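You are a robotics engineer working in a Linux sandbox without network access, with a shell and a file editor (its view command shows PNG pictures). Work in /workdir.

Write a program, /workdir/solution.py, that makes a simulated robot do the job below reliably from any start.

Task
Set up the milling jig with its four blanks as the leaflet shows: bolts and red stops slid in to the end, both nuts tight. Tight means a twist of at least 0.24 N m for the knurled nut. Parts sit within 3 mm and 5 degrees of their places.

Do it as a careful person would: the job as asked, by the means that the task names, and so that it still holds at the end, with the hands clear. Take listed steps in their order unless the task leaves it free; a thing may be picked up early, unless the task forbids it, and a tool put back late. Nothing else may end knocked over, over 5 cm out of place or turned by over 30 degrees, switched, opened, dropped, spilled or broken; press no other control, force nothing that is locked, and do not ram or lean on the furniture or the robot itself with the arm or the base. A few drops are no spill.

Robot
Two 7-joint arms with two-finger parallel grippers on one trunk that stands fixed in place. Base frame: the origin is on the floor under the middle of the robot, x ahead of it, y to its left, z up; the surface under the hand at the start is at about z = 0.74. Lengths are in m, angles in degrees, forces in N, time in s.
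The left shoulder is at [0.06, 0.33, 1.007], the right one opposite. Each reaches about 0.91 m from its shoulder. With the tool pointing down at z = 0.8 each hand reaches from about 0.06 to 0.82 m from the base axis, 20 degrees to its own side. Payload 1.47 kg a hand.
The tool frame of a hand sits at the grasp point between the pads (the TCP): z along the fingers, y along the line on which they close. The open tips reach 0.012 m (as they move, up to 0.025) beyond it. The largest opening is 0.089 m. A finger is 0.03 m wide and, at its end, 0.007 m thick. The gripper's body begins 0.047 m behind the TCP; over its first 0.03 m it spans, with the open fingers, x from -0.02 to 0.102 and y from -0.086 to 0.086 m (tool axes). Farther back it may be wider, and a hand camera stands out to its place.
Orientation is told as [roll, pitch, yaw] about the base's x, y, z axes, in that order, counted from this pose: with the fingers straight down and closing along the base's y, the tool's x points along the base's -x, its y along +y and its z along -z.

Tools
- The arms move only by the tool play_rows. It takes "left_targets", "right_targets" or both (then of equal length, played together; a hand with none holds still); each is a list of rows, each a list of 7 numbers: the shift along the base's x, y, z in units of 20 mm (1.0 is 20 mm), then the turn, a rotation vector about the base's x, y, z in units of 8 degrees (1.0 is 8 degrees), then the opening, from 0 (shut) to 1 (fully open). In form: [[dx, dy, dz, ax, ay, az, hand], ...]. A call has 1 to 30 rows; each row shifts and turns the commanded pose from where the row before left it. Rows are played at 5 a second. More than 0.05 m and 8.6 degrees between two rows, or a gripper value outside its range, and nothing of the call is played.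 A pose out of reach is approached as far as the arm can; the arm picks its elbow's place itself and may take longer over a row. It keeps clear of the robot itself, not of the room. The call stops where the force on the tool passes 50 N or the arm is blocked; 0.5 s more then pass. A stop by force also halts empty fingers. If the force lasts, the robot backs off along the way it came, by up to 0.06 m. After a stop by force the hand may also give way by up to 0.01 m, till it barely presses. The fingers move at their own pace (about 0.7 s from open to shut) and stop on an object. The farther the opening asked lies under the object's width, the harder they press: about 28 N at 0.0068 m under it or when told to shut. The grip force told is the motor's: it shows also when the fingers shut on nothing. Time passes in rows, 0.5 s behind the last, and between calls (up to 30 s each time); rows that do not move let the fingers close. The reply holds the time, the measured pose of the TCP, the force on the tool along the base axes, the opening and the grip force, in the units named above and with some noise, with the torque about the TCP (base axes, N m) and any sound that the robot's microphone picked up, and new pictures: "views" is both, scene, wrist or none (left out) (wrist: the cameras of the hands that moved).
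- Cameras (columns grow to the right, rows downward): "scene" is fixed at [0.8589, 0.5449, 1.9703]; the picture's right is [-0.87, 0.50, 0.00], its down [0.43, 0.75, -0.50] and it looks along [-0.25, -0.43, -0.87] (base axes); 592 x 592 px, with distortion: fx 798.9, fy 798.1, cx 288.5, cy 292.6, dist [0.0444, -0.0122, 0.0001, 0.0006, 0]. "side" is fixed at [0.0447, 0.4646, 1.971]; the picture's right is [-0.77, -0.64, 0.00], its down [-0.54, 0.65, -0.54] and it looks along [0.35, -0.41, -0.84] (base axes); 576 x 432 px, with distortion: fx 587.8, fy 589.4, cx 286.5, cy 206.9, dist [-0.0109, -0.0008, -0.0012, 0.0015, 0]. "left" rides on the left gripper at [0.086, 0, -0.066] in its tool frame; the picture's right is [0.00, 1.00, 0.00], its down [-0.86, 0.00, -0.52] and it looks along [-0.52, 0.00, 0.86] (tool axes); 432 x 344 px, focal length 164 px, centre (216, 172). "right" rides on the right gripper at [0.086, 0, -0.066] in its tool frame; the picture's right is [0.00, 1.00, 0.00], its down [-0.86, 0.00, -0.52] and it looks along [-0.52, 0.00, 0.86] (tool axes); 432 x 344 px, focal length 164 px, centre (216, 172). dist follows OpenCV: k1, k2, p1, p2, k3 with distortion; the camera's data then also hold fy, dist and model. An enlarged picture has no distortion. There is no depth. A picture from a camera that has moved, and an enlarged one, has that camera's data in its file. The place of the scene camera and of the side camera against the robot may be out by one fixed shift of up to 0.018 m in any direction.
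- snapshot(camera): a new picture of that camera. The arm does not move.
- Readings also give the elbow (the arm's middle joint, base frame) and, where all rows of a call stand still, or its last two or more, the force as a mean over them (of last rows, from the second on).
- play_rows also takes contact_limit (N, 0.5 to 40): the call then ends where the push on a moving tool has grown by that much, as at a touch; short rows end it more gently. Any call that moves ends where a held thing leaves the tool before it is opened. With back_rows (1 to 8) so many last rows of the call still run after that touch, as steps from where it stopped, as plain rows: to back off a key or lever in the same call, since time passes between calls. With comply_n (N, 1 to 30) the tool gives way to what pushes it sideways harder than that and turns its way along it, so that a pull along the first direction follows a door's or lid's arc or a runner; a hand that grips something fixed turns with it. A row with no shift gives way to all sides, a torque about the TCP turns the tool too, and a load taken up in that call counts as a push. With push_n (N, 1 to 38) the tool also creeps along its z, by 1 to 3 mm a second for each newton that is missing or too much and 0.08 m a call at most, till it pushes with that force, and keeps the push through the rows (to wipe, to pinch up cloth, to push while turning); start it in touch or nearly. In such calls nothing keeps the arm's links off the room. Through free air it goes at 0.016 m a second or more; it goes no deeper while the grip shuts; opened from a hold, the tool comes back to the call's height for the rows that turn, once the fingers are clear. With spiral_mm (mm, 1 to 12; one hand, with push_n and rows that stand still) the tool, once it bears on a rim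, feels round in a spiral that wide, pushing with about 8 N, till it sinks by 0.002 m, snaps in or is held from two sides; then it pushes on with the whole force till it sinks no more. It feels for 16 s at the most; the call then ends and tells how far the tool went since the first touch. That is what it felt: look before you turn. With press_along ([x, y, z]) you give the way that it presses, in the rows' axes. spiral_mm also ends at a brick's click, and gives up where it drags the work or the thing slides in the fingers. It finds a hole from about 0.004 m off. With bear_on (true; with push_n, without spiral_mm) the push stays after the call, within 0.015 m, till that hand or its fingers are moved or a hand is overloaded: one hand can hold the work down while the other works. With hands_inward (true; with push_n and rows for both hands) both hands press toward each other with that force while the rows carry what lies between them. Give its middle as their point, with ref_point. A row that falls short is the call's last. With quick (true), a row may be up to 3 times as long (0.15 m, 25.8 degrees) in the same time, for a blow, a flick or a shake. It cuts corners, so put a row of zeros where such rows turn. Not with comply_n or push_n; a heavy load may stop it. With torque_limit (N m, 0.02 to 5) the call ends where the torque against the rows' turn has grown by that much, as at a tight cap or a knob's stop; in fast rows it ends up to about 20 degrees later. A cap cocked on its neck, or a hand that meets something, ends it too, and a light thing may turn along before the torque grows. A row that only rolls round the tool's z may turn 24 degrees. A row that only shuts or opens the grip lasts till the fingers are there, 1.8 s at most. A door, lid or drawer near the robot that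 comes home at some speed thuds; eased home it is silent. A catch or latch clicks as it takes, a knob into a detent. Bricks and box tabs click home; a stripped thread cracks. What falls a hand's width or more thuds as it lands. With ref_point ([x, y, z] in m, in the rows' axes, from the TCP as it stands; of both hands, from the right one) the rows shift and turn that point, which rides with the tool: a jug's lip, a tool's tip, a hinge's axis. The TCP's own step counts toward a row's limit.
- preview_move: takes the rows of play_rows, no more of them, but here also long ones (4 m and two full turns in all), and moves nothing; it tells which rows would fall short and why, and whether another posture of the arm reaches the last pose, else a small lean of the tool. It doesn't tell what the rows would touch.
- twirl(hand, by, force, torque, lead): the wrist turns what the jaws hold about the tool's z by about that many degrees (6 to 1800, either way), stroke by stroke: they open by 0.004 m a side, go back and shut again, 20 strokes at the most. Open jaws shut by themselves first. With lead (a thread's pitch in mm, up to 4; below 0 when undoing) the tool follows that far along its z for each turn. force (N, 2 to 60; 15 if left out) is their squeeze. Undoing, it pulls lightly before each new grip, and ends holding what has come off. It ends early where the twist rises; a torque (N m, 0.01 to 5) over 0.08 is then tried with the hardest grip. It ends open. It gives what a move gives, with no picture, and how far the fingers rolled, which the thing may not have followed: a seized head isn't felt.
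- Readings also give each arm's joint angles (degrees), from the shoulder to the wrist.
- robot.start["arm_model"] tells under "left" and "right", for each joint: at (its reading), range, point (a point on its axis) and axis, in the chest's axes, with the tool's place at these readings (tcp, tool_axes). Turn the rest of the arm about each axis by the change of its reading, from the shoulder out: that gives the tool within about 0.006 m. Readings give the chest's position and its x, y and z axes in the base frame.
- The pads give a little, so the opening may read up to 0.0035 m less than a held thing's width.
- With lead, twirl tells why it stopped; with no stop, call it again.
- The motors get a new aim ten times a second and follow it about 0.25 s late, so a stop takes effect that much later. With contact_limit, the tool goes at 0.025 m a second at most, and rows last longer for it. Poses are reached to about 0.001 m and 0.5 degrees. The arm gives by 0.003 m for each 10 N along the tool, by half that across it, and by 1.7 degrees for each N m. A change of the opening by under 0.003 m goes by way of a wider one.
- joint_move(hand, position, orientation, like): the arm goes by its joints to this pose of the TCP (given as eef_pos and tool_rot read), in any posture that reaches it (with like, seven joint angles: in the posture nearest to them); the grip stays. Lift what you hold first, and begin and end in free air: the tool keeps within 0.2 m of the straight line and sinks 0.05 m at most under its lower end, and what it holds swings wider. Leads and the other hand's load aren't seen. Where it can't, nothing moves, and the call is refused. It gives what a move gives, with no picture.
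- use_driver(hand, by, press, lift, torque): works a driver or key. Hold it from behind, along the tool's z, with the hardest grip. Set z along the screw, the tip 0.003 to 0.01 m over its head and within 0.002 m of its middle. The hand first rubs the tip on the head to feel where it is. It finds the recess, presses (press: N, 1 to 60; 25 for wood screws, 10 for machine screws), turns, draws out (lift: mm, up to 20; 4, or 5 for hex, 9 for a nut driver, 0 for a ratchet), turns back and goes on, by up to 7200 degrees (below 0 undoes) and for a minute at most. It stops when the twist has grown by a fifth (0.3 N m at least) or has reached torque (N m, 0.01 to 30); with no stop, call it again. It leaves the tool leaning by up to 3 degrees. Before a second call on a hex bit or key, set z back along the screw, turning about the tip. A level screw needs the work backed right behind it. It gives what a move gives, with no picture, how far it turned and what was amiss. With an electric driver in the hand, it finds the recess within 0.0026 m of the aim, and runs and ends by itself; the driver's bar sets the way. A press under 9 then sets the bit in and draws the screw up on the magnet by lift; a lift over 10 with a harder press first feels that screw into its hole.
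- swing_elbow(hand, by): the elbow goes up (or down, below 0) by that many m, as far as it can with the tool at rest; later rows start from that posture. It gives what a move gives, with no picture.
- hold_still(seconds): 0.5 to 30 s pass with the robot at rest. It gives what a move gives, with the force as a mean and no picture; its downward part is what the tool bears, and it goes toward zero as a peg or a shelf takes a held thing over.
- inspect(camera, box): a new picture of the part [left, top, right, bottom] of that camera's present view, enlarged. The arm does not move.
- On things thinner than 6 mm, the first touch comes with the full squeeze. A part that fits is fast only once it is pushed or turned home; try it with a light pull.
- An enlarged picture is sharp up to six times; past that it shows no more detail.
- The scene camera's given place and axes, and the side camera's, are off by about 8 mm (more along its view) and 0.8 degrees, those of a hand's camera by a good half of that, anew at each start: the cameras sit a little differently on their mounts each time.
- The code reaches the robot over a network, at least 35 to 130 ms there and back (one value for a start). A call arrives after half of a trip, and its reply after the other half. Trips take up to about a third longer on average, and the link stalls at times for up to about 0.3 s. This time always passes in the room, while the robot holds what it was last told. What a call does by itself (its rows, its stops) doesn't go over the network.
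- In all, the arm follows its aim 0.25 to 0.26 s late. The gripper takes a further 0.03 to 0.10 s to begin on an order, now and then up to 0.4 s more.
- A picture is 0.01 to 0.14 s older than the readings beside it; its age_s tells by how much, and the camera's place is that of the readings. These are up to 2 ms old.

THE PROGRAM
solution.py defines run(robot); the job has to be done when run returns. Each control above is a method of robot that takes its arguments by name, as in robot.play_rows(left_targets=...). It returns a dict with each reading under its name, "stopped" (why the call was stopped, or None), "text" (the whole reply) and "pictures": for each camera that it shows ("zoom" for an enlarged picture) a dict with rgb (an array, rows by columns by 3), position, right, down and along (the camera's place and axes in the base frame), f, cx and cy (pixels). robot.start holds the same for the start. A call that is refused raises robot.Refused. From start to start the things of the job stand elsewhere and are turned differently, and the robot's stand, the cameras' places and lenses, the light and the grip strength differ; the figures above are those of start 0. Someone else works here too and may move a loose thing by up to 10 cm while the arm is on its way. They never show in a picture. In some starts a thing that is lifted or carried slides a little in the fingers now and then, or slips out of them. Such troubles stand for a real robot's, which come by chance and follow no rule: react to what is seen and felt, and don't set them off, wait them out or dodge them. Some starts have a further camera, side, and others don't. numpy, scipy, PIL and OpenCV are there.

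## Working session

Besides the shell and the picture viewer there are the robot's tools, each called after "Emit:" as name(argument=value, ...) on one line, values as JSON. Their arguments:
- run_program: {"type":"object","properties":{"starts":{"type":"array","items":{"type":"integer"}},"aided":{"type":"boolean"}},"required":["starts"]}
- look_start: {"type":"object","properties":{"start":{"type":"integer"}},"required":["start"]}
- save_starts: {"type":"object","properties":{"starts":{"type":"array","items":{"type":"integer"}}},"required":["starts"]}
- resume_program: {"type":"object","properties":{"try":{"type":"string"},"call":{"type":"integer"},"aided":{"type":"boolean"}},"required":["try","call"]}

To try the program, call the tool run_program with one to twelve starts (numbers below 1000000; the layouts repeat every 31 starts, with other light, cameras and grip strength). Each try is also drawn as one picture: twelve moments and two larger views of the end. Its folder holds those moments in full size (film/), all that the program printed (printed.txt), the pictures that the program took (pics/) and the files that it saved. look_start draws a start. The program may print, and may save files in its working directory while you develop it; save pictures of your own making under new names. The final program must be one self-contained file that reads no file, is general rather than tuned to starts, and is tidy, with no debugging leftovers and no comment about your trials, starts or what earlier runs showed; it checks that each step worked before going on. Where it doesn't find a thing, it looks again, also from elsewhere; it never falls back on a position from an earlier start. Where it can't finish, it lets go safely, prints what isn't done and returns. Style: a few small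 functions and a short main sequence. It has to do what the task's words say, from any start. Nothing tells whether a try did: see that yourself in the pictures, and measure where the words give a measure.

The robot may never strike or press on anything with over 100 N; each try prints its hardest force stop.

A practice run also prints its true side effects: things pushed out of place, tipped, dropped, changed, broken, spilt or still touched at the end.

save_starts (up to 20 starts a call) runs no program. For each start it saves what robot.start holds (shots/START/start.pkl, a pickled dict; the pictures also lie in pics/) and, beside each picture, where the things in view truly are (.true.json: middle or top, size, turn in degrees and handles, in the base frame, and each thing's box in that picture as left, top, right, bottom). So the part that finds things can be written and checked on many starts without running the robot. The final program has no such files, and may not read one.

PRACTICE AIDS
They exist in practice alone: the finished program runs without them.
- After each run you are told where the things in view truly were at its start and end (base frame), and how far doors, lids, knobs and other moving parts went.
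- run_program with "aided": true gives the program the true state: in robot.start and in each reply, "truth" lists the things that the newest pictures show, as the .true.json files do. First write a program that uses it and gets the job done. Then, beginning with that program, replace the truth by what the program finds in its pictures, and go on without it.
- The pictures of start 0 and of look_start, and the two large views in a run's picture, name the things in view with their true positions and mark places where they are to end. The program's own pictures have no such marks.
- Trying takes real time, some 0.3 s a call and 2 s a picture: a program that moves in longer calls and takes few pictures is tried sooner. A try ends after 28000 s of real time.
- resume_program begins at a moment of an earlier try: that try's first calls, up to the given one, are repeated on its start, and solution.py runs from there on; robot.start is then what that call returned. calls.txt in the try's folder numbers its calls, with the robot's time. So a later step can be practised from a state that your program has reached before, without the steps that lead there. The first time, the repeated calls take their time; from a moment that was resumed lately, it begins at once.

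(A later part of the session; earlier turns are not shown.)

```bash
cd /workdir && cat src/a_shapes.py src/b_vision.py
```

```text
"""Set up the milling jig: bolts, stops, pin, liners, blanks, clamps, washers and nuts.

Everything is found with the two hand cameras, by fitting the edges of known shapes.
Poses are 4 x 4 matrices, lengths are in m and angles in degrees.
"""
from copy import copy
from dataclasses import dataclass, replace
from functools import cache, cached_property
from itertools import chain, islice, product

import cv2
import numpy as np
from numpy.linalg import inv, norm
from scipy.ndimage import map_coordinates, maximum_filter
from scipy.spatial import KDTree
from scipy.spatial.transform import Rotation

TABLE = 0.74
UP = np.array([0.0, 0.0, 1.0])
DOWN = np.diag([-1.0, 1.0, -1.0, 1.0])


# ---------------------------------------------------------------- poses

def at(x=0.0, y=0.0, z=0.0, yaw=0.0, pitch=0.0, roll=0.0):
    pose = np.eye(4)
    pose[:3, :3] = Rotation.from_euler("xyz", [roll, pitch, yaw], degrees=True).as_matrix()
    pose[:3, 3] = x, y, z
    return pose


def angles(pose):
    """Yaw, pitch and roll."""
    (a, _, _), (b, _, _), (c, d, e) = pose[:3, :3]
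    return np.degrees(np.arctan2([b, -c, d], [a, np.hypot(a, b), e]))


def apply(pose, points):
    return np.asarray(points) @ pose[:3, :3].T + pose[:3, 3]


def twisted(pose, twist):
    """The pose after a small shift and turn (radians) along the base axes, about its own origin."""
    result = pose.copy()
    result[:3, :3] = Rotation.from_rotvec(twist[3:]).as_matrix() @ pose[:3, :3]
    result[:3, 3] += twist[:3]
    return result


def twist_between(a, b):
    return np.r_[(b - a)[:3, 3], Rotation.from_matrix(b[:3, :3] @ a[:3, :3].T).as_rotvec()]


def apart(a, b):
    """Distance between two poses, seen from above."""
    return norm(a[:2, 3] - b[:2, 3])


def tilt(pose):
    """Angle between a pose's z and the vertical."""
    return np.degrees(np.arccos(np.clip(pose[2, 2], -1, 1)))


def wrapped(angle):
    return (angle + 180) % 360 - 180


def ramp(value, low, high):
    return np.clip((value - low) / (high - low), 0, 1)


# ---------------------------------------------------------------- shapes

def segment(a, b):
    """Rows of point and direction along a straight edge."""
    a, b = np.array(a, float), np.array(b, float)
    count = int(np.clip(norm(b - a) / 0.0015, 3, 60))
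    points = a + np.outer((np.arange(count) + 0.5) / count, b - a)
    return np.hstack([points, np.tile((b - a) / norm(b - a), (count, 1))])


def circle(radius, z, x=0.0, y=0.0):
    """Rows of point and direction along a level circle."""
    turn = np.linspace(0, 2 * np.pi, int(np.clip(radius * 4000, 24, 72)), endpoint=False)
    c, s, zero = np.cos(turn), np.sin(turn), 0 * turn
    return np.c_[x + radius * c, y + radius * s, z + zero, -s, c, zero]


def spaced(low, high, step):
    return np.linspace(low, high, int(np.ceil((high - low) / step)) + 1)


def inner(low, high):
    """Places between these bounds at which a finger can get a hold."""
    return spaced(low + 0.005, high - 0.005, 0.013) if high - low > 0.017 else [(low + high) / 2]


class Box:
    def __init__(self, x, y, z):
        self.low, self.high = np.array([x, y, z], float).T

    @cached_property
    def wire(self):
        corners = list(product(*zip(self.low, self.high)))
        return np.vstack([segment(corners[i], corners[i | bit])
                          for i in range(8) for bit in (1, 2, 4) if not i & bit])

    def edges(self, eye):
        return self.wire

    def crossing(self, points, rays, inset):
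        ends = np.stack([(self.low + inset - points) / rays, (self.high - inset - points) / rays])
        return ends.min(0).max(1), ends.max(0).min(1)

    def skin(self, step):
        grid = np.array(list(product(*(spaced(a, b, step) for a, b in zip(self.low, self.high)))))
        return grid[((grid == self.low) | (grid == self.high)).any(1)]

    def pinches(self, up):
        for way in np.eye(3):
            marks = [[(a + b) / 2] if across else inner(a, b) for a, b, across in zip(self.low, self.high, way)]
            yield from ((point, way, (self.high - self.low) @ way) for point in product(*marks))


class Cylinder:
    def __init__(self, radius, z):
        self.radius, self.z = radius, np.array(z, float)
        self.rims = [circle(radius, height) for height in z]

    def edges(self, eye):
        half = np.arccos(min(1.0, self.radius / (norm(eye[:2]) + 1e-9)))
        turns = np.arctan2(eye[1], eye[0]) + np.array([-half, half])
        sides = self.radius * np.c_[np.cos(turns), np.sin(turns)]
        return np.vstack(self.rims + [segment([*xy, self.z[0]], [*xy, self.z[1]]) for xy in sides])

    def crossing(self, points, rays, inset):
        a, b = (rays[:, :2] ** 2).sum(1), (points[:, :2] * rays[:, :2]).sum(1)
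        c = (points[:, :2] ** 2).sum(1) - (self.radius - inset) ** 2
        root = np.sqrt(np.maximum(b * b - a * c, 0))
        ends = ((self.z + [inset, -inset])[:, None] - points[:, 2]) / rays[:, 2]
        return np.maximum((-b - root) / a, ends.min(0)), np.minimum((root - b) / a, ends.max(0))

    def skin(self, step):
        rings = [(self.radius, z) for z in spaced(*self.z, step)]
        rings += product(spaced(0, self.radius, step)[:-1], self.z)
        return np.array([(r * np.cos(t), r * np.sin(t), z) for r, z in rings
                         for t in spaced(0, 2 * np.pi, step / max(r, 1e-6))])

    def pinches(self, up):
        level = np.degrees(np.arctan2(up[0], -up[1]))
        for z, turn in product(inner(*self.z), (0, 45, 90, 135) if abs(up[2]) > 0.95 else [0]):
            yield (0, 0, z), at(yaw=level + turn)[:3, 0], 2 * self.radius


def hidden(solids, points, eye, inset):
    """Which points the solids hide from the eye."""
    result = np.zeros(len(points), bool)
    for solid in solids:
        enter, leave = solid.crossing(points, eye - points + 1e-9, inset)
        result |= np.minimum(leave, 1) > np.maximum(enter, 0) + 1e-9
    return result


@dataclass(eq=False)
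class Shape:
    name: str
    colour: str
    solids: list
    marks: list = ()        # further edges: bores and chamfers
    period: int = 0         # it looks the same after this turn about z; 0 if it is round
    count: int = 0
    level: float = 0.0      # the height at which its colour shows best from above
    grip: tuple = ()        # x and z of the fingertips when it is held
    widths: tuple = ()      # its width there: along y, then along x
    tilts: tuple = ()       # pitch and roll of each way in which it can lie
    settles: float = 0.0    # let go with this tilt, it falls flat by itself
    spacing: float = 0.006  # of the points that stand for its skin

    def edges(self, eye):
        """The edges that can be seen from a point of the shape's own frame."""
        edges = np.vstack([solid.edges(eye) for solid in self.solids] + list(self.marks))
        return edges[~hidden(self.solids, edges[:, :3], eye, 0.0002)]

    @cached_property
    def skin(self):
        return np.vstack([solid.skin(self.spacing) for solid in self.solids])

    @cached_property
    def height(self):
        return max((solid.skin(1)[:, 2].max() for solid in self.solids), default=0)

    @cached_property
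    def attitudes(self):
        """It turned in all ways, in even steps, with its middle at the origin."""
        middle = UP * self.height / 2
        step = np.degrees(0.009 / norm(self.skin - middle, axis=1).max())
        spins = range(0, self.period or 1, 180 if self is BOLT else 30)
        return [at(yaw=yaw, pitch=pitch) @ at(*-middle, spin)
                for pitch in spaced(0, 90 if self in (PIN, LINER, CLAMP, WASHER) else 180, step)
                for yaw in spaced(0, 360, step / max(np.sin(np.radians(pitch)), 1e-3))[1:] for spin in spins]

    def resting(self, pose):
        """The shape turned like this pose, on the table, with its middle over the origin."""
        turned = at(*-pose[:3, 3]) @ pose
        x, y, _ = apply(turned, UP * self.height / 2)
        return at(-x, -y, TABLE + max(0, -apply(turned, self.skin)[:, 2].min())) @ turned

    @cached_property
    def rests(self):
        """It upright, and then in each way in which it can lie."""
        return [Thing(self, self.resting(at(pitch=pitch, roll=roll))) for pitch, roll in ((0, 0), *self.tilts)]


@dataclass(eq=False)
class Thing:
    shape: Shape
    pose: np.ndarray

    @property
    def skin(self):
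        return apply(self.pose, self.shape.skin)

    @property
    def middle(self):
        return apply(self.pose, UP * self.shape.height / 2)

    @property
    def toppled(self):
        """Whether it rests in any other way than upright on the table."""
        return tilt(self.pose) > 1 or self.pose[2, 3] > TABLE + 0.001

    def turns(self, step):
        """The turns about the vertical that make it look different."""
        lying = 20 < tilt(self.pose) < 170
        return range(0, 360 if lying else self.shape.period or 1, step)

    def hides(self, points, eye, margin):
        back = inv(self.pose)
        return hidden(self.shape.solids, apply(back, points), apply(back, eye), -margin)

    def covers(self, other):
        return self.hides([other.middle - UP], other.middle + UP, 0.005)[0]


def both(half):
    return -half, half


BOLT = Shape("bolt", "metal",
             [Box(both(0.0137), both(0.0097), (0.0003, 0.0092)), Cylinder(0.0055, (0.009, 0.0215)),
              Cylinder(0.005, (0.0215, 0.062)), Cylinder(0.0047, (0.062, 0.099))], [circle(0.004, 0.1)],
             period=180, count=2, level=0.009, grip=(0, 0.034), widths=(0.01,), tilts=((95.7, 0), (0, 93.2)))
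STOP = Shape("stop", "red",
             [Box(both(0.0222), both(0.0097), (0.0003, 0.008)),
              Box((-0.0065, 0.0222), both(0.0054), (0.008, 0.0197)),
              Box((-0.0222, -0.0065), both(0.0054), (0.008, 0.0397))],
             period=360, count=2, level=0.02, grip=(-0.0143, 0.024), widths=(0.0114, 0.016),
             tilts=((0, 97.7), (0, -97.7), (90, 0), (-90, 0), (145.2, 0)))
PIN = Shape("pin", "yellow", [Cylinder(0.0079, (0.0008, 0.049))], [circle(0.0068, 0), circle(0.0068, 0.05)],
            count=1, level=0.04, grip=(0, 0.027), widths=(0.016,), tilts=((90, 0),))
LINER = Shape("liner", "bronze", [Cylinder(0.0219, (0.0008, 0.033))],
              [circle(0.0208, 0.034), circle(0.0185, 0.034), circle(0.01735, 0.0328), circle(0.0185, 0)],
              count=4, level=0.03, grip=(0, 0.0225), widths=(0.044,), tilts=((90, 0),))
BLANK = Shape("blank", "metal", [Cylinder(0.0169, (0.0008, 0.05)), Cylinder(0.0289, (0.0505, 0.061))],
              [circle(0.028, 0.062), circle(0.0109, 0.062), circle(0.01, 0.061)],
              count=4, level=0.06, grip=(0, 0.044), widths=(0.058,), tilts=((76.4, 0), (180, 0)))
CLAMP = Shape("clamp", "blue", [Box(both(0.0358), both(0.0128), (0.0002, 0.0139))], [circle(0.0058, 0.014)],
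              period=180, count=2, level=0.012, grip=(0, 0.003), widths=(0.026, 0.072), tilts=((0, 90),), settles=40)
WASHER = Shape("washer", "metal", [Cylinder(0.0124, (0.0004, 0.0075))],
               [circle(0.0119, 0.008), circle(0.0058, 0.008), circle(0.0058, 0)],
               count=2, level=0.008, grip=(0, 0.001), widths=(0.025,), tilts=((90, 0),), settles=45)
NUT = Shape("nut", "metal", [Cylinder(0.009, (0.0005, 0.0095)), Cylinder(0.0182, (0.0095, 0.0193))],
            [circle(0.0173, 0.02), circle(0.0061, 0.02), circle(0.0055, 0)],
            count=2, level=0.018, grip=(0, 0.007), widths=(0.036,), tilts=((44.4, 0), (90, 0), (180, 0)))
BOLT_END = Shape("bolt", "metal", [Cylinder(0.0047, (-0.016, -0.001))], [circle(0.004, 0)])
PARTS = BOLT, STOP, PIN, LINER, BLANK, CLAMP, WASHER, NUT

# The jig's frame: on the table under the middle of the row of bores, x along the slots.
APRON, PLATE, MOUTH = 0.02, 0.04, -0.06
BORES, SLOTS, PIN_HOLE = (-0.135, -0.045, 0.045, 0.135), (0.09, -0.09), -0.04


def plate_edges():
    corners = [(MOUTH, -0.185)]
    for y in sorted(SLOTS):
        corners += [(MOUTH, y - 0.00635), (0.0142, y - 0.00635), (0.0142, y + 0.00635), (MOUTH, y + 0.00635)]
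    corners += [(MOUTH, 0.185), (0.045, 0.185), (0.045, -0.185), corners[0]]
    return ([segment((*a, PLATE), (*b, PLATE)) for a, b in zip(corners, corners[1:])]
            + [circle(0.02224, PLATE, 0, y) for y in BORES] + [circle(0.0081, PLATE, PIN_HOLE)])


JIG = Shape("jig", "metal", [Box((-0.1, 0.045), both(0.186), (0, APRON)),
                             Box((MOUTH, 0.045), both(0.185), (APRON, PLATE))], level=0.035)
JIG_TOP = Shape("jig", "metal", [], plate_edges(), period=360)
LEAFLET = Shape("leaflet", "metal", [Box((0, 0.003), both(0.215), (0, 0.302))], period=360, spacing=0.014)
BIN = Shape("bin", "yellow", [Box(both(0.117), both(0.071), (0, 0.127))], period=180, level=0.06, spacing=0.012)


def tip_depth(opening):
    """How far the fingertips reach beyond the TCP; they swing on links."""
    return 0.0252 - 0.0547 + np.sqrt(0.0547 ** 2 - (opening / 2 - 0.009) ** 2)


def finger(opening):
    """Boxes around the finger on the tool's +y side."""
    y, tip = opening / 2, tip_depth(opening)
    return [Box(both(0.015), (y, y + 0.007), (tip - 0.018, tip)),
            Box(both(0.015), (y, y + 0.012), (tip - 0.04, tip - 0.018)),
            Box(both(0.016), (y, y + 0.02), (tip - 0.056, tip - 0.04)),
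            Box(both(0.012), (y, max(0.056, y + 0.042)), (-0.08, tip - 0.056))]


LENS = at(0.0865, 0, -0.0668, yaw=90) @ at(roll=-31.13)     # a hand's camera in its tool frame
PALM = Box(both(0.021), (0, 0.05), (-0.08, -0.047))
HAND = [PALM, Box(both(0.034), (0, 0.056), (-0.14, -0.077)), Box(both(0.06), (0, 0.06), (-0.32, -0.14)),
        Box((-0.06, 0), (0, 0.025), (-0.14, -0.08)),
        Box((0.066, 0.106), (0, 0.022), (-0.1, -0.046)), Box((0, 0.09), (0, 0.015), (-0.15, -0.07))]


# ---------------------------------------------------------------- pictures

SLIDE = np.eye(6)[[0, 1]]
SLIDE_AND_TURN = np.eye(6)[[0, 1, 5]]
SHIFT_AND_TURN = np.eye(6)[[0, 1, 2, 5]]


class View:
    """A picture of a hand camera, with the hand's state at that moment."""

    def __init__(self, arm, picture, wide):
        self.arm, self.rgb, self.f = arm, picture["rgb"], picture["f"]
        self.centre = np.array([picture["cx"], picture["cy"]]) - 0.5
        self.told = np.eye(4)
        axes = np.c_[picture["right"], picture["down"], picture["along"]]
        self.told[:3] = np.c_[Rotation.from_matrix(axes).as_matrix(), picture["position"]]
        self.bias = (self.told @ inv(LENS))[:3, 3] - arm.read("eef_pos")
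        self.fingers = finger(arm.opening) + [PALM]
        smooth = cv2.GaussianBlur(self.rgb.astype(np.float32), (0, 0), 0.7)
        if wide:
            arm.wood = wood_colour(smooth, arm.wood)
        self.image = smooth / arm.wood
        self.fields = {}

    @property
    def pose(self):
        return self.arm.frame @ self.told @ self.arm.mount

    def project(self, points):
        """Pixels of points, and how they move (column, row) for each m along the base axes."""
        pose = self.pose
        local = (points - pose[:3, 3]) @ pose[:3, :3]
        depth = np.maximum(local[:, 2:], 1e-3)
        flat = local[:, :2] / depth
        slope = (pose[:3, :2].T - flat[:, :, None] * pose[:3, 2]) * (self.f / depth)[:, :, None]
        return flat * self.f + self.centre, slope

    def behind_fingers(self, points):
        to_tool = LENS @ inv(self.arm.frame @ self.told)
        local, eye = apply(to_tool, points), apply(to_tool, self.pose[:3, 3])
        local[:, 1] = abs(local[:, 1])
        return hidden(self.fingers, local, eye * [1, 0, 1], -0.0008)

    def edges(self, shape, pose, others=()):
        """A shape's edges in view: points, pixels, normals, and the pixels' slopes."""
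        eye = self.pose[:3, 3]
        edges = shape.edges(apply(inv(pose), eye))
        points = apply(pose, edges[:, :3])
        pixels, slope = self.project(points)
        along = np.einsum("nij,nj->ni", slope, edges[:, 3:] @ pose[:3, :3].T)
        normals = along[:, ::-1] * [1, -1] / (norm(along, axis=1)[:, None] + 1e-9)
        seen = ((pixels > 3) & (pixels < np.array(self.rgb.shape[1::-1]) - 4)).all(1)
        seen &= norm(along, axis=1) > 0.25 * norm(slope[:, 0], axis=1)
        seen &= ~self.behind_fingers(points)
        for other in others:
            if apart(other.pose, pose) < 0.3:
                seen &= ~other.hides(points, eye, 0.001)
        return points[seen], pixels[seen], normals[seen], slope[seen]

    def shows(self, thing, others):
        """Whether enough of a thing would be seen, and from near enough, to judge it."""
        eye = self.pose[:3, 3]
        if apart(self.pose, thing.pose) > 1.3 * (eye[2] - TABLE):
            return False
        whole = thing.shape.edges(apply(inv(thing.pose), eye))
        return len(self.edges(thing.shape, thing.pose, others)[0]) > 0.5 * len(whole)

    @cached_property
    def shade(self):
        return np.log(self.image + 0.3)

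    def field(self, blur):
        """Edge strength (0 to 1) and doubled edge angle at each pixel, as one complex number."""
        blur = round(max(blur, 0.5) * 2) / 2
        if blur not in self.fields:
            gx, gy = (cv2.Sobel(self.shade, -1, *order, scale=1 / 8) for order in ((1, 0), (0, 1)))
            strength = (gx * gx + gy * gy).sum(2) + 0.03 ** 2
            pair = np.dstack([(gx * gx - gy * gy).sum(2), 2 * (gx * gy).sum(2)]) / strength[..., None]
            pair = cv2.GaussianBlur(pair, (0, 0), blur)
            self.fields[blur] = pair[..., 0] + 1j * pair[..., 1]
        return self.fields[blur]

    @cached_property
    def nearby(self):
        """For each of twelve directions of an edge's normal, how strong an edge lies near each pixel."""
        disc = cv2.getStructuringElement(cv2.MORPH_ELLIPSE, (11, 11))
        strengths = (np.maximum(0, (self.field(0) * np.exp(-1j * np.pi * k / 6)).real) for k in range(12))
        return np.array([cv2.GaussianBlur(cv2.dilate(strength, disc), (0, 0), 1.7) for strength in strengths])

    def shifted(self, points, pixels, slope, shifts):
        """The rows and columns at which points are seen after each of these shifts."""
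        axis, eye = self.pose[:3, 2:].T
        farther = 1 + np.outer(1 / ((points - eye) @ axis), shifts @ axis)
        columns, rows = np.rint(pixels[:, :, None] + slope @ shifts.T / farther[:, None]).astype(int).swapaxes(0, 1)
        return rows.clip(0, self.rgb.shape[0] - 1), columns.clip(0, self.rgb.shape[1] - 1)

    def nearest_edges(self, pixels, normals, reach):
        """How far along each normal the picture has an edge, and whether it has one."""
        steps = np.arange(-reach - 1, reach + 1.1, 0.5)
        spots = pixels[:, None, None] + normals[:, None, None] * steps[:, None, None]
        spots = spots + (normals[:, ::-1] * [1, -1])[:, None, None] * np.array([-1, 0, 1])[:, None]
        where = spots[..., 1], spots[..., 0]
        profile = np.dstack([map_coordinates(self.shade[..., c], where, order=1, mode="nearest").mean(2)
                             for c in range(3)])
        strength, steps = norm(profile[:, 2:] - profile[:, :-2], axis=2), steps[1:-1]
        a, b, c = strength[:, :-2], strength[:, 1:-1], strength[:, 2:]
        merit = np.where((b >= a) & (b >= c) & (b > 0.02), b ** 0.5 * np.exp(-(steps[1:-1] / reach) ** 2), 0)
        best = np.arange(len(pixels)), merit.argmax(1)
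        fine = 0.25 * (a - c)[best] / np.minimum((a - 2 * b + c)[best], -1e-9)
        return steps[1:-1][best[1]] + np.clip(fine, -0.25, 0.25), merit[best] > 0

    @cached_property
    def colours(self):
        """For each colour, how much each pixel has it (0 to 1), times and beside the pixel's weight."""
        r, g, b = self.shade.transpose(2, 0, 1)
        warm, green, light = r - b, g - (r + b) / 2, self.image.mean(2)
        blue, red = ramp(-warm, 0.5, 0.65), ramp(-green, 0.1, 0.2) * ramp(warm, -0.3, -0.1)
        shares = {"blue": blue, "red": red, "yellow": ramp(green, 0.06, 0.14),
                  "bronze": ramp(warm, 0.06, 0.2) * (1 - red),
                  "metal": np.maximum(ramp(-warm, 0.12, 0.26), ramp(-light, -0.45, -0.3)) * (1 - blue) * (1 - red)}
        rows, columns = np.mgrid[:light.shape[0]:4, :light.shape[1]:4]
        rays = np.c_[(np.c_[columns.ravel(), rows.ravel()] - self.centre) / self.f, np.ones(rows.size)]
        steep = ramp(-rays @ self.pose[2, :3] / norm(rays, axis=1), 0.4, 1) ** 3
        weight = (steep * ~self.behind_fingers(apply(self.pose, rays))).reshape(rows.shape)
        weight = cv2.resize(cv2.erode(weight, np.ones((3, 3))), light.shape[::-1])
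        return {name: np.dstack([share * weight, weight]).astype(np.float32) for name, share in shares.items()}


def wood_colour(image, before):
    """The table's colour in a picture, or the earlier one where too little of the table shows."""
    pixels = image[:200:3, ::3].reshape(-1, 3)
    r, g, b = (pixels / (pixels.sum(1, keepdims=True) + 1)).T
    wood = (abs(r - b - 0.17) < 0.09) & (abs(g - (r + b) / 2) < 0.03) & (pixels.sum(1) > 90)
    return np.median(pixels[wood], axis=0) if wood.mean() > 0.1 else before


def robust_solve(slopes, misses, scale, damping):
    """Least squares in which misses well beyond the scale count less and less."""
    step = np.zeros(slopes.shape[1])
    for _ in range(8):
        weighted = slopes.T / (1 + ((misses - slopes @ step) / scale) ** 2)
        step = np.linalg.solve(weighted @ slopes + np.diag(damping), weighted @ misses)
    return step


def edge_misses(view, shape, pose, reach, others=()):
    """Points of a shape's edges, how their pixels move across the edge, and the pixels they miss it by."""
    points, pixels, normals, slope = view.edges(shape, pose, others)
    misses, found = view.nearest_edges(pixels, normals, reach)
    return points[found], np.einsum("ni,nij->nj", normals, slope)[found], misses[found]


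def twist_slopes(points, gradients, centre):
    return np.hstack([gradients, np.cross(points - centre, gradients)])


def refine(views, shape, pose, freedom, others=(), reaches=(6, 4, 3, 2, 2)):
    """Move a pose within the given twists till the shape's edges lie on those of the pictures."""
    for reach in reaches:
        points, gradients, misses = (np.concatenate(column) for column in
                                     zip(*(edge_misses(view, shape, pose, reach, others) for view in views)))
        slopes = twist_slopes(points, gradients, pose[:3, 3]) @ freedom.T
        damping = 100 + 1e5 * (freedom[:, :3] ** 2).sum(1)
        pose = twisted(pose, robust_solve(slopes, misses, reach / 4, damping) @ freedom)
    return pose


def agreement(views, shape, pose, shifts, blur, others=()):
    """For each shift of the pose: how well the pictures' edges agree with the shape's (0 to 1)."""
    total, count = np.zeros(len(shifts)), 20
    for view in views:
        points, pixels, normals, slope = view.edges(shape, pose, others)
        field = view.field(blur * view.f / norm(pose[:3, 3] - view.told[:3, 3]))
        total += ((normals @ [1, -1j]) ** 2 @ field[view.shifted(points, pixels, slope, shifts)]).real
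        count += len(points)
    return total / count


def likeness(views, shape, pose, shifts):
    """Like agreement, but quicker, and it bears with a pose that is only roughly right."""
    total, count = np.zeros(len(shifts)), 5
    for view in views:
        points, pixels, normals, slope = (column[::4] for column in view.edges(shape, pose))
        directions = np.rint(np.angle(normals @ [1, 1j]) * 12 / np.pi).astype(int) % 12
        total += view.nearby[(directions[:, None], *view.shifted(points, pixels, slope, shifts))].sum(0)
        count += len(points)
    return total / count


def quality(views, shape, pose, others=()):
    return agreement(views, shape, pose, np.zeros((1, 3)), 0, others)[0]


def worst_quality(views, thing, others):
    return min(quality([view], thing.shape, thing.pose, others) for view in views)


def search(views, shape, poses, axes, span, step, others=()):
    """The best few of these poses, each shifted by up to the span along the two axes."""
    grid = np.array(list(product(spaced(-span, span, step), repeat=2))) @ axes
    scores = np.array([agreement(views, shape, pose, grid, step / 2, others) for pose in poses])
    return [at(*grid[scores[i].argmax()]) @ poses[i] for i in np.argsort(-scores.max(1))[:3]]


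def best_fit(views, shape, poses, freedom, others, reaches=(6, 4, 3, 2, 2)):
    """The best of these poses once each is refined, and the quality of that fit."""
    fits = [refine(views, shape, pose, freedom, others, reaches) for pose in poses]
    return max(((pose, quality(views, shape, pose, others)) for pose in fits), key=lambda fit: fit[1])


def locate(views, shape, guess, span, turns=(0,), others=(), step=0.001):
    """The pose of a thing that rests near the guess, and the quality of that fit."""
    middle = Thing(shape, guess).middle
    poses = [at(*middle, turn) @ at(*-middle) @ guess for turn in turns]
    freedom = SLIDE_AND_TURN if shape.period or tilt(guess) > 20 else SLIDE
    return best_fit(views, shape, search(views, shape, poses, SLIDE[:, :3], span, step, others), freedom, others)


def locate_anyhow(views, shape, point, others):
    """The pose of a thing that lies or leans in any way near this point."""
    grid = np.array(list(product(*(spaced(-span, span, 0.005) for span in (0.04, 0.04, 0.03)))))
    poses = [at(*point) @ attitude for attitude in shape.attitudes]
    scores = np.array([likeness(views, shape, pose, grid) for pose in poses])
    poses = [at(*grid[scores[i].argmax()]) @ poses[i] for i in np.argsort(-scores.max(1))[:10]]
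    for _ in range(2):
        pose = best_fit(views, shape, poses, np.eye(6), others, reaches=(9, 7, 5, 4, 3, 2, 2))[0]
        poses = [pose @ at(yaw=spin) for spin in range(0, shape.period or 1, 20)]
    return pose


def spot_jig(view, guess, turns):
    """The jig's pose as one picture shows it, and the quality of that fit."""
    pose = locate([view], JIG_TOP, guess, 0.03, turns, step=0.004)[0]
    pose = refine([view], JIG_TOP, pose, SHIFT_AND_TURN, reaches=(8, 5, 3, 2))
    return pose, quality([view], JIG_TOP, pose)


def calibrate(arm, views, jig):
    """Find how the camera sits on its mount, and how the arm's own frame lies to the jig."""
    def correct(sightings, scale):
        slopes = []
        for view, points, gradients, _ in sightings:
            mount = twist_slopes(points, gradients, view.pose[:3, 3]) @ np.kron(np.eye(2), view.pose[:3, :3])
            slopes.append(-np.c_[mount, twist_slopes(points, gradients, jig[:3, 3])])
        misses = np.concatenate([sighting[3] for sighting in sightings])
        step = robust_solve(np.vstack(slopes), misses, scale, ([1e5] * 3 + [1e4] * 3) * 2)
        arm.mount = arm.mount @ twisted(np.eye(4), step[:6])
        arm.frame = twisted(jig, step[6:]) @ inv(jig) @ arm.frame

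    rough = []
    for view in views:
        pose, score = spot_jig(view, jig, (0,))
        points, pixels, normals, slope = view.edges(JIG_TOP, jig)
        misses = ((view.project(apply(pose @ inv(jig), points))[0] - pixels) * normals).sum(1)
        log2("   spot", (pose - jig)[:3, 3] * 1000, score)  # DBG
        if score > 0.5:
            rough.append((view, points, np.einsum("ni,nij->nj", normals, slope), misses))
    if rough:
        correct(rough, 5)
        for reach in (8, 6, 4, 3, 2, 2):
            correct([(view, *edge_misses(view, JIG_TOP, jig, reach)) for view in views], reach / 4)


# ---------------------------------------------------------------- the table seen from above

CELL, CORNER, CELLS = 0.002, np.array([0.15, -0.8]), (480, 800)


def layer(views, colour, z):
    """How much of a colour the pictures show at each cell of the level plane at this height."""
    total = 0
    for view in views:
        camera = view.pose
        plane = np.c_[[0, CELL, 0], [CELL, 0, 0], np.r_[CORNER, z] - camera[:3, 3]]
        lens = np.array([[view.f, 0, view.centre[0]], [0, view.f, view.centre[1]], [0, 0, 1]])
        total = total + cv2.warpPerspective(view.colours[colour], lens @ camera[:3, :3].T @ plane, CELLS[::-1],
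                                            flags=cv2.INTER_LINEAR | cv2.WARP_INVERSE_MAP)
    return total[..., 0] / (total[..., 1] + 0.01)


def stencil(points, rim):
    """A filter that answers 1 where a colour fills the outline of these points and no more."""
    half = int(abs(points[:, :2]).max() / CELL) + rim + 2
    inside = np.zeros((2 * half + 1,) * 2, np.uint8)
    inside[tuple(np.rint(points[:, :2] / CELL).astype(int).T + half)] = 1
    inside = cv2.morphologyEx(inside, cv2.MORPH_CLOSE, np.ones((7, 7), np.uint8))
    disc = cv2.getStructuringElement(cv2.MORPH_ELLIPSE, (2 * rim + 1,) * 2)
    around = cv2.dilate(inside, disc) - inside
    return (inside / inside.sum() - around / around.sum()).astype(np.float32)


def blobs(shares, points, turns, rim, count):
    """The places (x, y, turn, score) where the outline of these points best fits a layer."""
    scores = np.array([cv2.filter2D(shares, -1, stencil(apply(at(yaw=turn), points), rim)) for turn in turns])
    best = scores.max(0)
    peaks = np.argwhere((best == maximum_filter(best, 11)) & (best > 0.1))
    peaks = peaks[np.argsort(-best[tuple(peaks.T)])[:count]]
    return [(*(CORNER + CELL * peak), turns[scores[:, peak[0], peak[1]].argmax()], best[tuple(peak)])
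            for peak in peaks]
```

```bash
cd /workdir && cat src/c_arm.py src/d_bench.py
```

```text
# ---------------------------------------------------------------- arms

FULL_OPENING = 0.089
ROW_UNITS = np.array([0.02] * 3 + [np.radians(8)] * 3)


class Trouble(Exception):
    """A step went wrong; it may be tried again."""


def tool_at(x, y, z, yaw, lean=0.0):
    return at(x, y, z, yaw, lean) @ DOWN


def raised(pose, by):
    return at(z=by) @ pose


def aimed(point, yaw, lean, distance):
    """The tool pose from which the camera looks straight at a point."""
    pose = tool_at(0, 0, 0, yaw, lean)
    return at(*point - apply(pose @ LENS, [0, 0, distance])) @ pose


def eased(count):
    """Shares of a way after each of so many rows, gentle at both ends."""
    speed = np.minimum(1, np.minimum(np.arange(count) + 0.7, np.arange(count)[::-1] + 0.6) / 1.7)
    return np.cumsum(speed) / speed.sum()


class Arm:
    def __init__(self, robot, name):
        self.robot, self.name, self.side = robot, name, 1 if name == "left" else -1
        self.reply = robot.start
        self.asked = self.opening
        self.mount, self.frame = np.eye(4), np.eye(4)       # corrections, found by calibrate
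        self.bias = np.zeros(3)                             # of the camera's readings against the tool's
        self.wood = np.array([140, 115, 85], np.float32)    # the table's colour in its camera
        self.load, self.width = None, 0.0                   # the thing held, posed in the tool frame
        self.scatter, self.readings = np.zeros(6), 1        # from the pose read to the pose commanded
        self.failures = []                                  # the poses at which it came to grief
        self.home = tool_at(0.36, 0.56 * self.side, 1.02, 90 * self.side)

    def read(self, key):
        return np.array(self.reply[f"{self.name}_{key}"])

    @property
    def pose(self):
        return self.frame @ at(*self.read("eef_pos") + self.bias, *self.read("tool_rot")[::-1]) @ DOWN

    @property
    def aim(self):
        """The commanded pose; the tool comes to rest a little off it, differently each time."""
        return twisted(self.pose, self.scatter)

    @property
    def opening(self):
        return float(self.read("opening"))

    @property
    def shoulder(self):
        return apply(self.frame, [0.06, 0.33 * self.side, 1.007])

    def bearing(self, pose):
        x, y = pose[:2, 3] - self.shoulder[:2]
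        return np.degrees(np.arctan2(y, x))

    def winding(self, pose):
        """The hand's turn against the arm; the wrist's stops are near 0 and 360."""
        return (np.degrees(np.arctan2(-pose[0, 1], pose[1, 1])) - self.bearing(pose)) % 360

    def slack(self, pose):
        """How much farther the arm could stretch at this pose; below 0 if it doesn't get there."""
        wound, lean = abs(self.winding(pose) - 180), tilt(pose @ DOWN)
        if wound > (172 if lean < 8 else 135) or (lean > 45 and wound < 70):     # there the wrist would hang low
            return -1.0
        axis = pose[:3, 2]
        hub = pose[:3, 3] - 0.247 * axis - self.shoulder
        along = hub @ axis
        stretch = np.hypot(along, norm(hub - along * axis) - 0.076)
        return min(0.645 - stretch, stretch - 0.17)

    def failure(self, pose, what):
        self.failures.append(pose)
        return Trouble(f"the {self.name} hand {what}")

    def has_failed(self, pose):
        """How often something went wrong with the hand turned like this, at this place or over it."""
        return sum(apart(pose, other) < 0.03 and norm((pose - other)[:3, :3]) < 0.6 for other in self.failures)

    def way(self, start, end, wound):
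        """The poses after each row of a straight move that keeps the wrist, wound so far, within its stops."""
        first, last = (np.r_[pose[:3, 3], angles(pose @ DOWN)] for pose in (start, end))
        change = last - first
        change[3:] = wrapped(change[3:])
        if abs(change[3]) > 12 or apart(start, end) > 0.08:
            change[3] = self.winding(end) - wound + self.bearing(end) - self.bearing(start)
        count = 1
        while np.diff(eased(count), prepend=0).max() * max(norm(change[:3]) / 0.045, norm(change[3:]) / 8.3) > 1:
            count += 1
        return [at(*first + share * change) @ DOWN for share in eased(count)]

    def row(self, twist=(0,) * 6):
        step = (twist / ROW_UNITS).reshape(2, 3) @ self.frame[:3, :3]
        return step.ravel().tolist() + [min(1.0, self.asked / FULL_OPENING)]

    def rows(self, *poses, stride=1):
        rows, last, wound = [], self.aim, 180 + self.side * self.read("joint angles")[6]
        for goal in poses:
            for pose in self.way(last, goal, wound + wrapped(self.winding(last) - wound))[::-stride][::-1]:
                rows.append(self.row(twist_between(last, pose)))
                last, wound = pose, wound + wrapped(self.winding(pose) - wound)
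        return rows

    def manages(self, *poses):
        """Whether the arm would get through these poses, for its joints and for the rest of the robot."""
        try:
            reply = self.robot.preview_move(**{f"{self.name}_targets": self.rows(*poses, stride=6)})
        except self.robot.Refused as refusal:  # DBG
            log("TROUBLE", "preview refused", refusal); return False  # DBG
        except self.robot.Refused:
            return False
        log2("      preview", len(poses), reply["text"][:200])  # DBG
        return "fall short" not in reply["text"]

    def call(self, control, **options):
        """Use a control of the robot; the answer is why it was stopped, or None."""
        try:
            self.reply = getattr(self.robot, control)(**options)
        except self.robot.Refused as refusal:
            raise Trouble(f"the {self.name} arm refused: {refusal}") from None
        log_call(self, control, options)  # DBG
        self.scatter, self.readings = np.zeros(6), 1
        return self.reply["stopped"]

    def follow(self, aim, readings, rows, stopped):
        """Keep track of the commanded pose through these rows, as a running mean over the readings."""
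        twists = (np.array(rows)[:, :6].reshape(-1, 2, 3) @ self.frame[:3, :3].T).reshape(-1, 6) * ROW_UNITS
        for twist in twists:
            aim = twisted(aim, twist)
        scatter, moved = twist_between(self.pose, aim) * [1, 1, 0, 1, 1, 1], twists.any()
        if stopped:
            scatter -= twists[-1] * (scatter @ twists[-1]) / (twists[-1] @ twists[-1] + 1e-12)
        log2("        scatter", (scatter * [1e3, 1e3, 1e3, 57, 57, 57]).round(1), readings)  # DBG
        if norm(scatter[:3]) < 0.004 and norm(scatter[3:]) < 0.025:
            self.scatter, self.readings = scatter * (1 - moved / (readings + 1)), min(7, readings + moved)

    def play(self, rows, **options):
        for first in range(0, len(rows), 30):
            aim, readings, batch = self.aim, self.readings, rows[first:first + 30]
            stopped = self.call("play_rows", **{f"{self.name}_targets": batch}, **options)
            if "push_n" not in options:
                self.follow(aim, readings, batch, stopped)
            if self.load and self.opening < self.width - 0.006:
                name, self.load = self.load.shape.name, None
                raise Trouble(f"a {name} slipped out of the {self.name} hand")
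            if stopped:
                return stopped

    def move(self, *poses):
        """Move through free air."""
        stopped = self.play(self.rows(*poses) + [self.row()])
        if stopped:
            raise self.failure(poses[-1], f"was stopped: {stopped}")

    def feel(self, shift, force):
        """Move slowly, and more so at both ends; the answer is whether the tool touched something."""
        count = int(norm(shift) / 0.0015) + 1
        marks = [mark for mark in range(count + 1) if mark <= 9 or mark >= count - 7 or mark % 20 == 0]
        rows = [self.row(np.r_[shift * step / count, 0, 0, 0]) for step in np.diff(marks)]
        return self.play(rows, contact_limit=force) is not None

    def way_to(self, pose):
        return (pose - self.aim)[:3, 3]

    def reach(self, pose):
        for _ in range(3):
            if norm(self.way_to(pose)) < 0.004 and norm(pose - self.pose) < 0.03:
                return
            self.move(pose)
        raise self.failure(pose, "doesn't get to its place")

    def grip(self, opening):
        self.asked = opening
        self.play([self.row()])

    def regrip(self, shift):
        """Let the load stand by itself for a moment, grip it again and shift it."""
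        self.asked = self.width + 0.005
        loose, self.asked = [self.row()] * 3, 0
        self.play(loose + [self.row(), self.row(np.r_[shift, 0, 0, 0])])

    def straighten_elbow(self):
        """Bring the elbow back over the line from shoulder to hand, with the hand where it is."""
        joints, pose = self.read("joint angles"), self.pose
        like = [-self.side * self.bearing(pose), joints[1] * np.cos(np.radians(joints[2])), 0, joints[3], 0,
                joints[5], self.side * (self.winding(pose) - 180)]
        self.call("joint_move", hand=self.name, position=self.read("eef_pos").tolist(),
                  orientation=self.read("tool_rot").tolist(), like=[float(angle) for angle in like])

    def look(self):
        return View(self, self.robot.snapshot(camera=self.name)["pictures"][self.name], wide=True)

    def look_at(self, point, radius):
        """An enlarged picture of a ball around this point."""
        x, y, depth = apply(inv(self.pose @ LENS), point)
        size = np.array([216, 172])
        half = size * np.clip(163.5 * radius * norm([x, y, depth]) / depth ** 2 / 172, 1 / 6, 1)
        middle = np.clip(size + 163.5 * np.array([x, y]) / depth, half, 2 * size - half)
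        box = [int(round(value)) for value in (*middle - half, *middle + half)]
        return View(self, self.robot.inspect(camera=self.name, box=box)["pictures"]["zoom"], wide=False)


# ---------------------------------------------------------------- what stands where

def find_jig(views):
    """The jig's pose, roughly, or None."""
    fits = [(None, 0.5)]
    for x, y, turn, _ in blobs(layer(views, JIG.colour, TABLE + JIG.level), JIG.skin, range(-20, 21, 5), 8, 3):
        guess = at(x, y, TABLE, turn)
        for view in sorted(views, key=lambda view: apart(view.pose, guess))[:2]:
            fits.append(spot_jig(view, guess, (-3, 0, 3)))
    log("jig", [(fit[0][:3, 3], fit[1]) for fit in fits[1:]])  # DBG
    pose = max(fits, key=lambda fit: fit[1])[0]
    return None if pose is None else raised(pose, TABLE - pose[2, 3])


def find_furniture(views, jig):
    """The leaflet behind the jig, and the bin."""
    leaflet, score = locate(views, LEAFLET, jig @ at(0.2, pitch=30), 0.12, range(-24, 25, 2), step=0.006)
    log("leaflet", leaflet[:2, 3], angles(leaflet), score)  # DBG
    furniture = [Thing(LEAFLET, leaflet)]
    for x, y, turn, _ in blobs(layer(views, BIN.colour, TABLE + BIN.level), BIN.skin, [0], 8, 1):
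        pose, score = locate(views, BIN, at(x, y, TABLE, turn), 0.08, range(-12, 13, 3), step=0.005)
        log("bin", x, y, pose[:2, 3], angles(pose)[0], score)  # DBG
        if score > 0.3:
            furniture.append(Thing(BIN, pose))
    return furniture


def sightings(views, rest, known):
    """Places where a part seems to rest in this way, each with the weight of its evidence."""
    shape = rest.shape
    shares = layer(views, shape.colour, rest.middle[2] if rest.toppled else TABLE + shape.level)
    for x, y, turn, _ in blobs(shares, rest.skin, rest.turns(15)[:12], 3, shape.count + 6):
        thing = Thing(shape, at(x, y, 0, turn) @ rest.pose)
        if any(other.covers(thing) for other in known):
            continue
        near = sorted((view for view in views if view.shows(thing, known)),
                      key=lambda view: apart(view.pose, thing.pose))[:3]
        if near:
            span = 0.02 if rest.toppled else 0.008
            thing.pose, score = locate(near, shape, thing.pose, span, rest.turns(15), known, step=0.002)
            log2("   seen", shape.name, thing.middle[:2], round(tilt(thing.pose)), angles(thing.pose)[0], score)  # DBG
            if score > 0.3:
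                yield (score - 0.25) * len(shape.edges(UP)), thing


def recognise(views, thing, known):
    """Find how a sighted part rests, from close pictures; the answer is the quality of that fit, and the part."""
    fits = [locate(views, thing.shape, at(*thing.middle[:2]) @ rest.pose, 0.024, rest.turns(4), known, step=0.002)
            for rest in thing.shape.rests]
    pose, score = max(fits, key=lambda fit: fit[1])
    log("   recognise", thing.shape.name, Thing(thing.shape, pose).middle, round(tilt(pose)), angles(pose)[0], [fit[1] for fit in fits])  # DBG
    for view in views: dump("recognise_" + thing.shape.name, view, (thing.shape, pose, known))  # DBG
    part = Thing(thing.shape, pose)
    return min(score, worst_quality(views, part, known) + 0.15), part


class Bench:
    """The arms, and all that is known of the table."""

    def __init__(self, robot):
        self.arms = [Arm(robot, "left"), Arm(robot, "right")]
        self.arm = self.arms[1]     # the one at work; the other waits at home
        self.jig, self.furniture, self.loose, self.mounted = None, [], [], []

    def imagined(self, loose, more=()):
        """The table with only these loose parts, and with more seats filled."""
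        bench = copy(self)
        bench.loose, bench.mounted = list(loose), self.mounted + list(more)
        return bench

    def things(self, *but):
        return [thing for thing in [Thing(JIG, self.jig)] + self.furniture + self.loose + self.mounted
                if thing not in but]

    def missing(self, shape):
        return shape.count - sum(part.shape is shape for part in self.loose + self.mounted + [self.arm.load] if part)

    @property
    def complete(self):
        return not any(self.missing(shape) for shape in PARTS)

    def has_gone(self, part, view):
        others = self.things(part)
        return (view.shows(part, others)
                and locate([view], part.shape, part.pose, 0.004, others=others, step=0.002)[1] < 0.3)

    def note(self, thing, gone=()):
        """Take a sighting into the list of loose parts: as one of those gone from their places, or as a new one."""
        was = [part for part in gone if part.shape is thing.shape]
        if not (self.is_free(thing, gone) and (was or self.missing(thing.shape))):
            return False
        if was:
            part = min(was, key=lambda part: apart(part.pose, thing.pose))
            log("   moved", part.shape.name, part.pose[:2, 3], thing.pose[:2, 3], round(tilt(thing.pose)))  # DBG
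            part.pose = thing.pose
            gone.remove(part)
        else:
            log("   found", thing.shape.name, thing.pose[:2, 3], round(tilt(thing.pose)))  # DBG
            self.loose.append(thing)
        return True

    def could_hold(self, part):
        """Whether a part would be over the table, and not where another is."""
        return (part.skin[:, 2].min() > TABLE - 0.004
                and all(norm(part.middle - other.middle) > 0.012 for other in self.loose + self.mounted))

    def nooks(self, near):
        """Points around a pose where a part may have come to rest on or against something, the nearest first."""
        skins = np.vstack([thing.skin for thing in self.things()])
        feet = KDTree(skins[skins[:, 2] < TABLE + 0.05])
        points = [np.r_[near[:2, 3] + step, TABLE + 0.037] for step in product(spaced(-0.24, 0.24, 0.08), repeat=2)]
        return sorted((point for point in points if feet.query(point)[0] < 0.065),
                      key=lambda point: norm(point - near[:3, 3]))

    def is_free(self, thing, gone):
        """Whether a thing would be on the table, and not where another is."""
        x, y, _ = apply(inv(self.jig), thing.middle)
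        return (-0.35 < x < 0.4 and abs(y) < 0.66
                and not any(other.covers(thing) or thing.covers(other) for other in self.things(*gone)))
```

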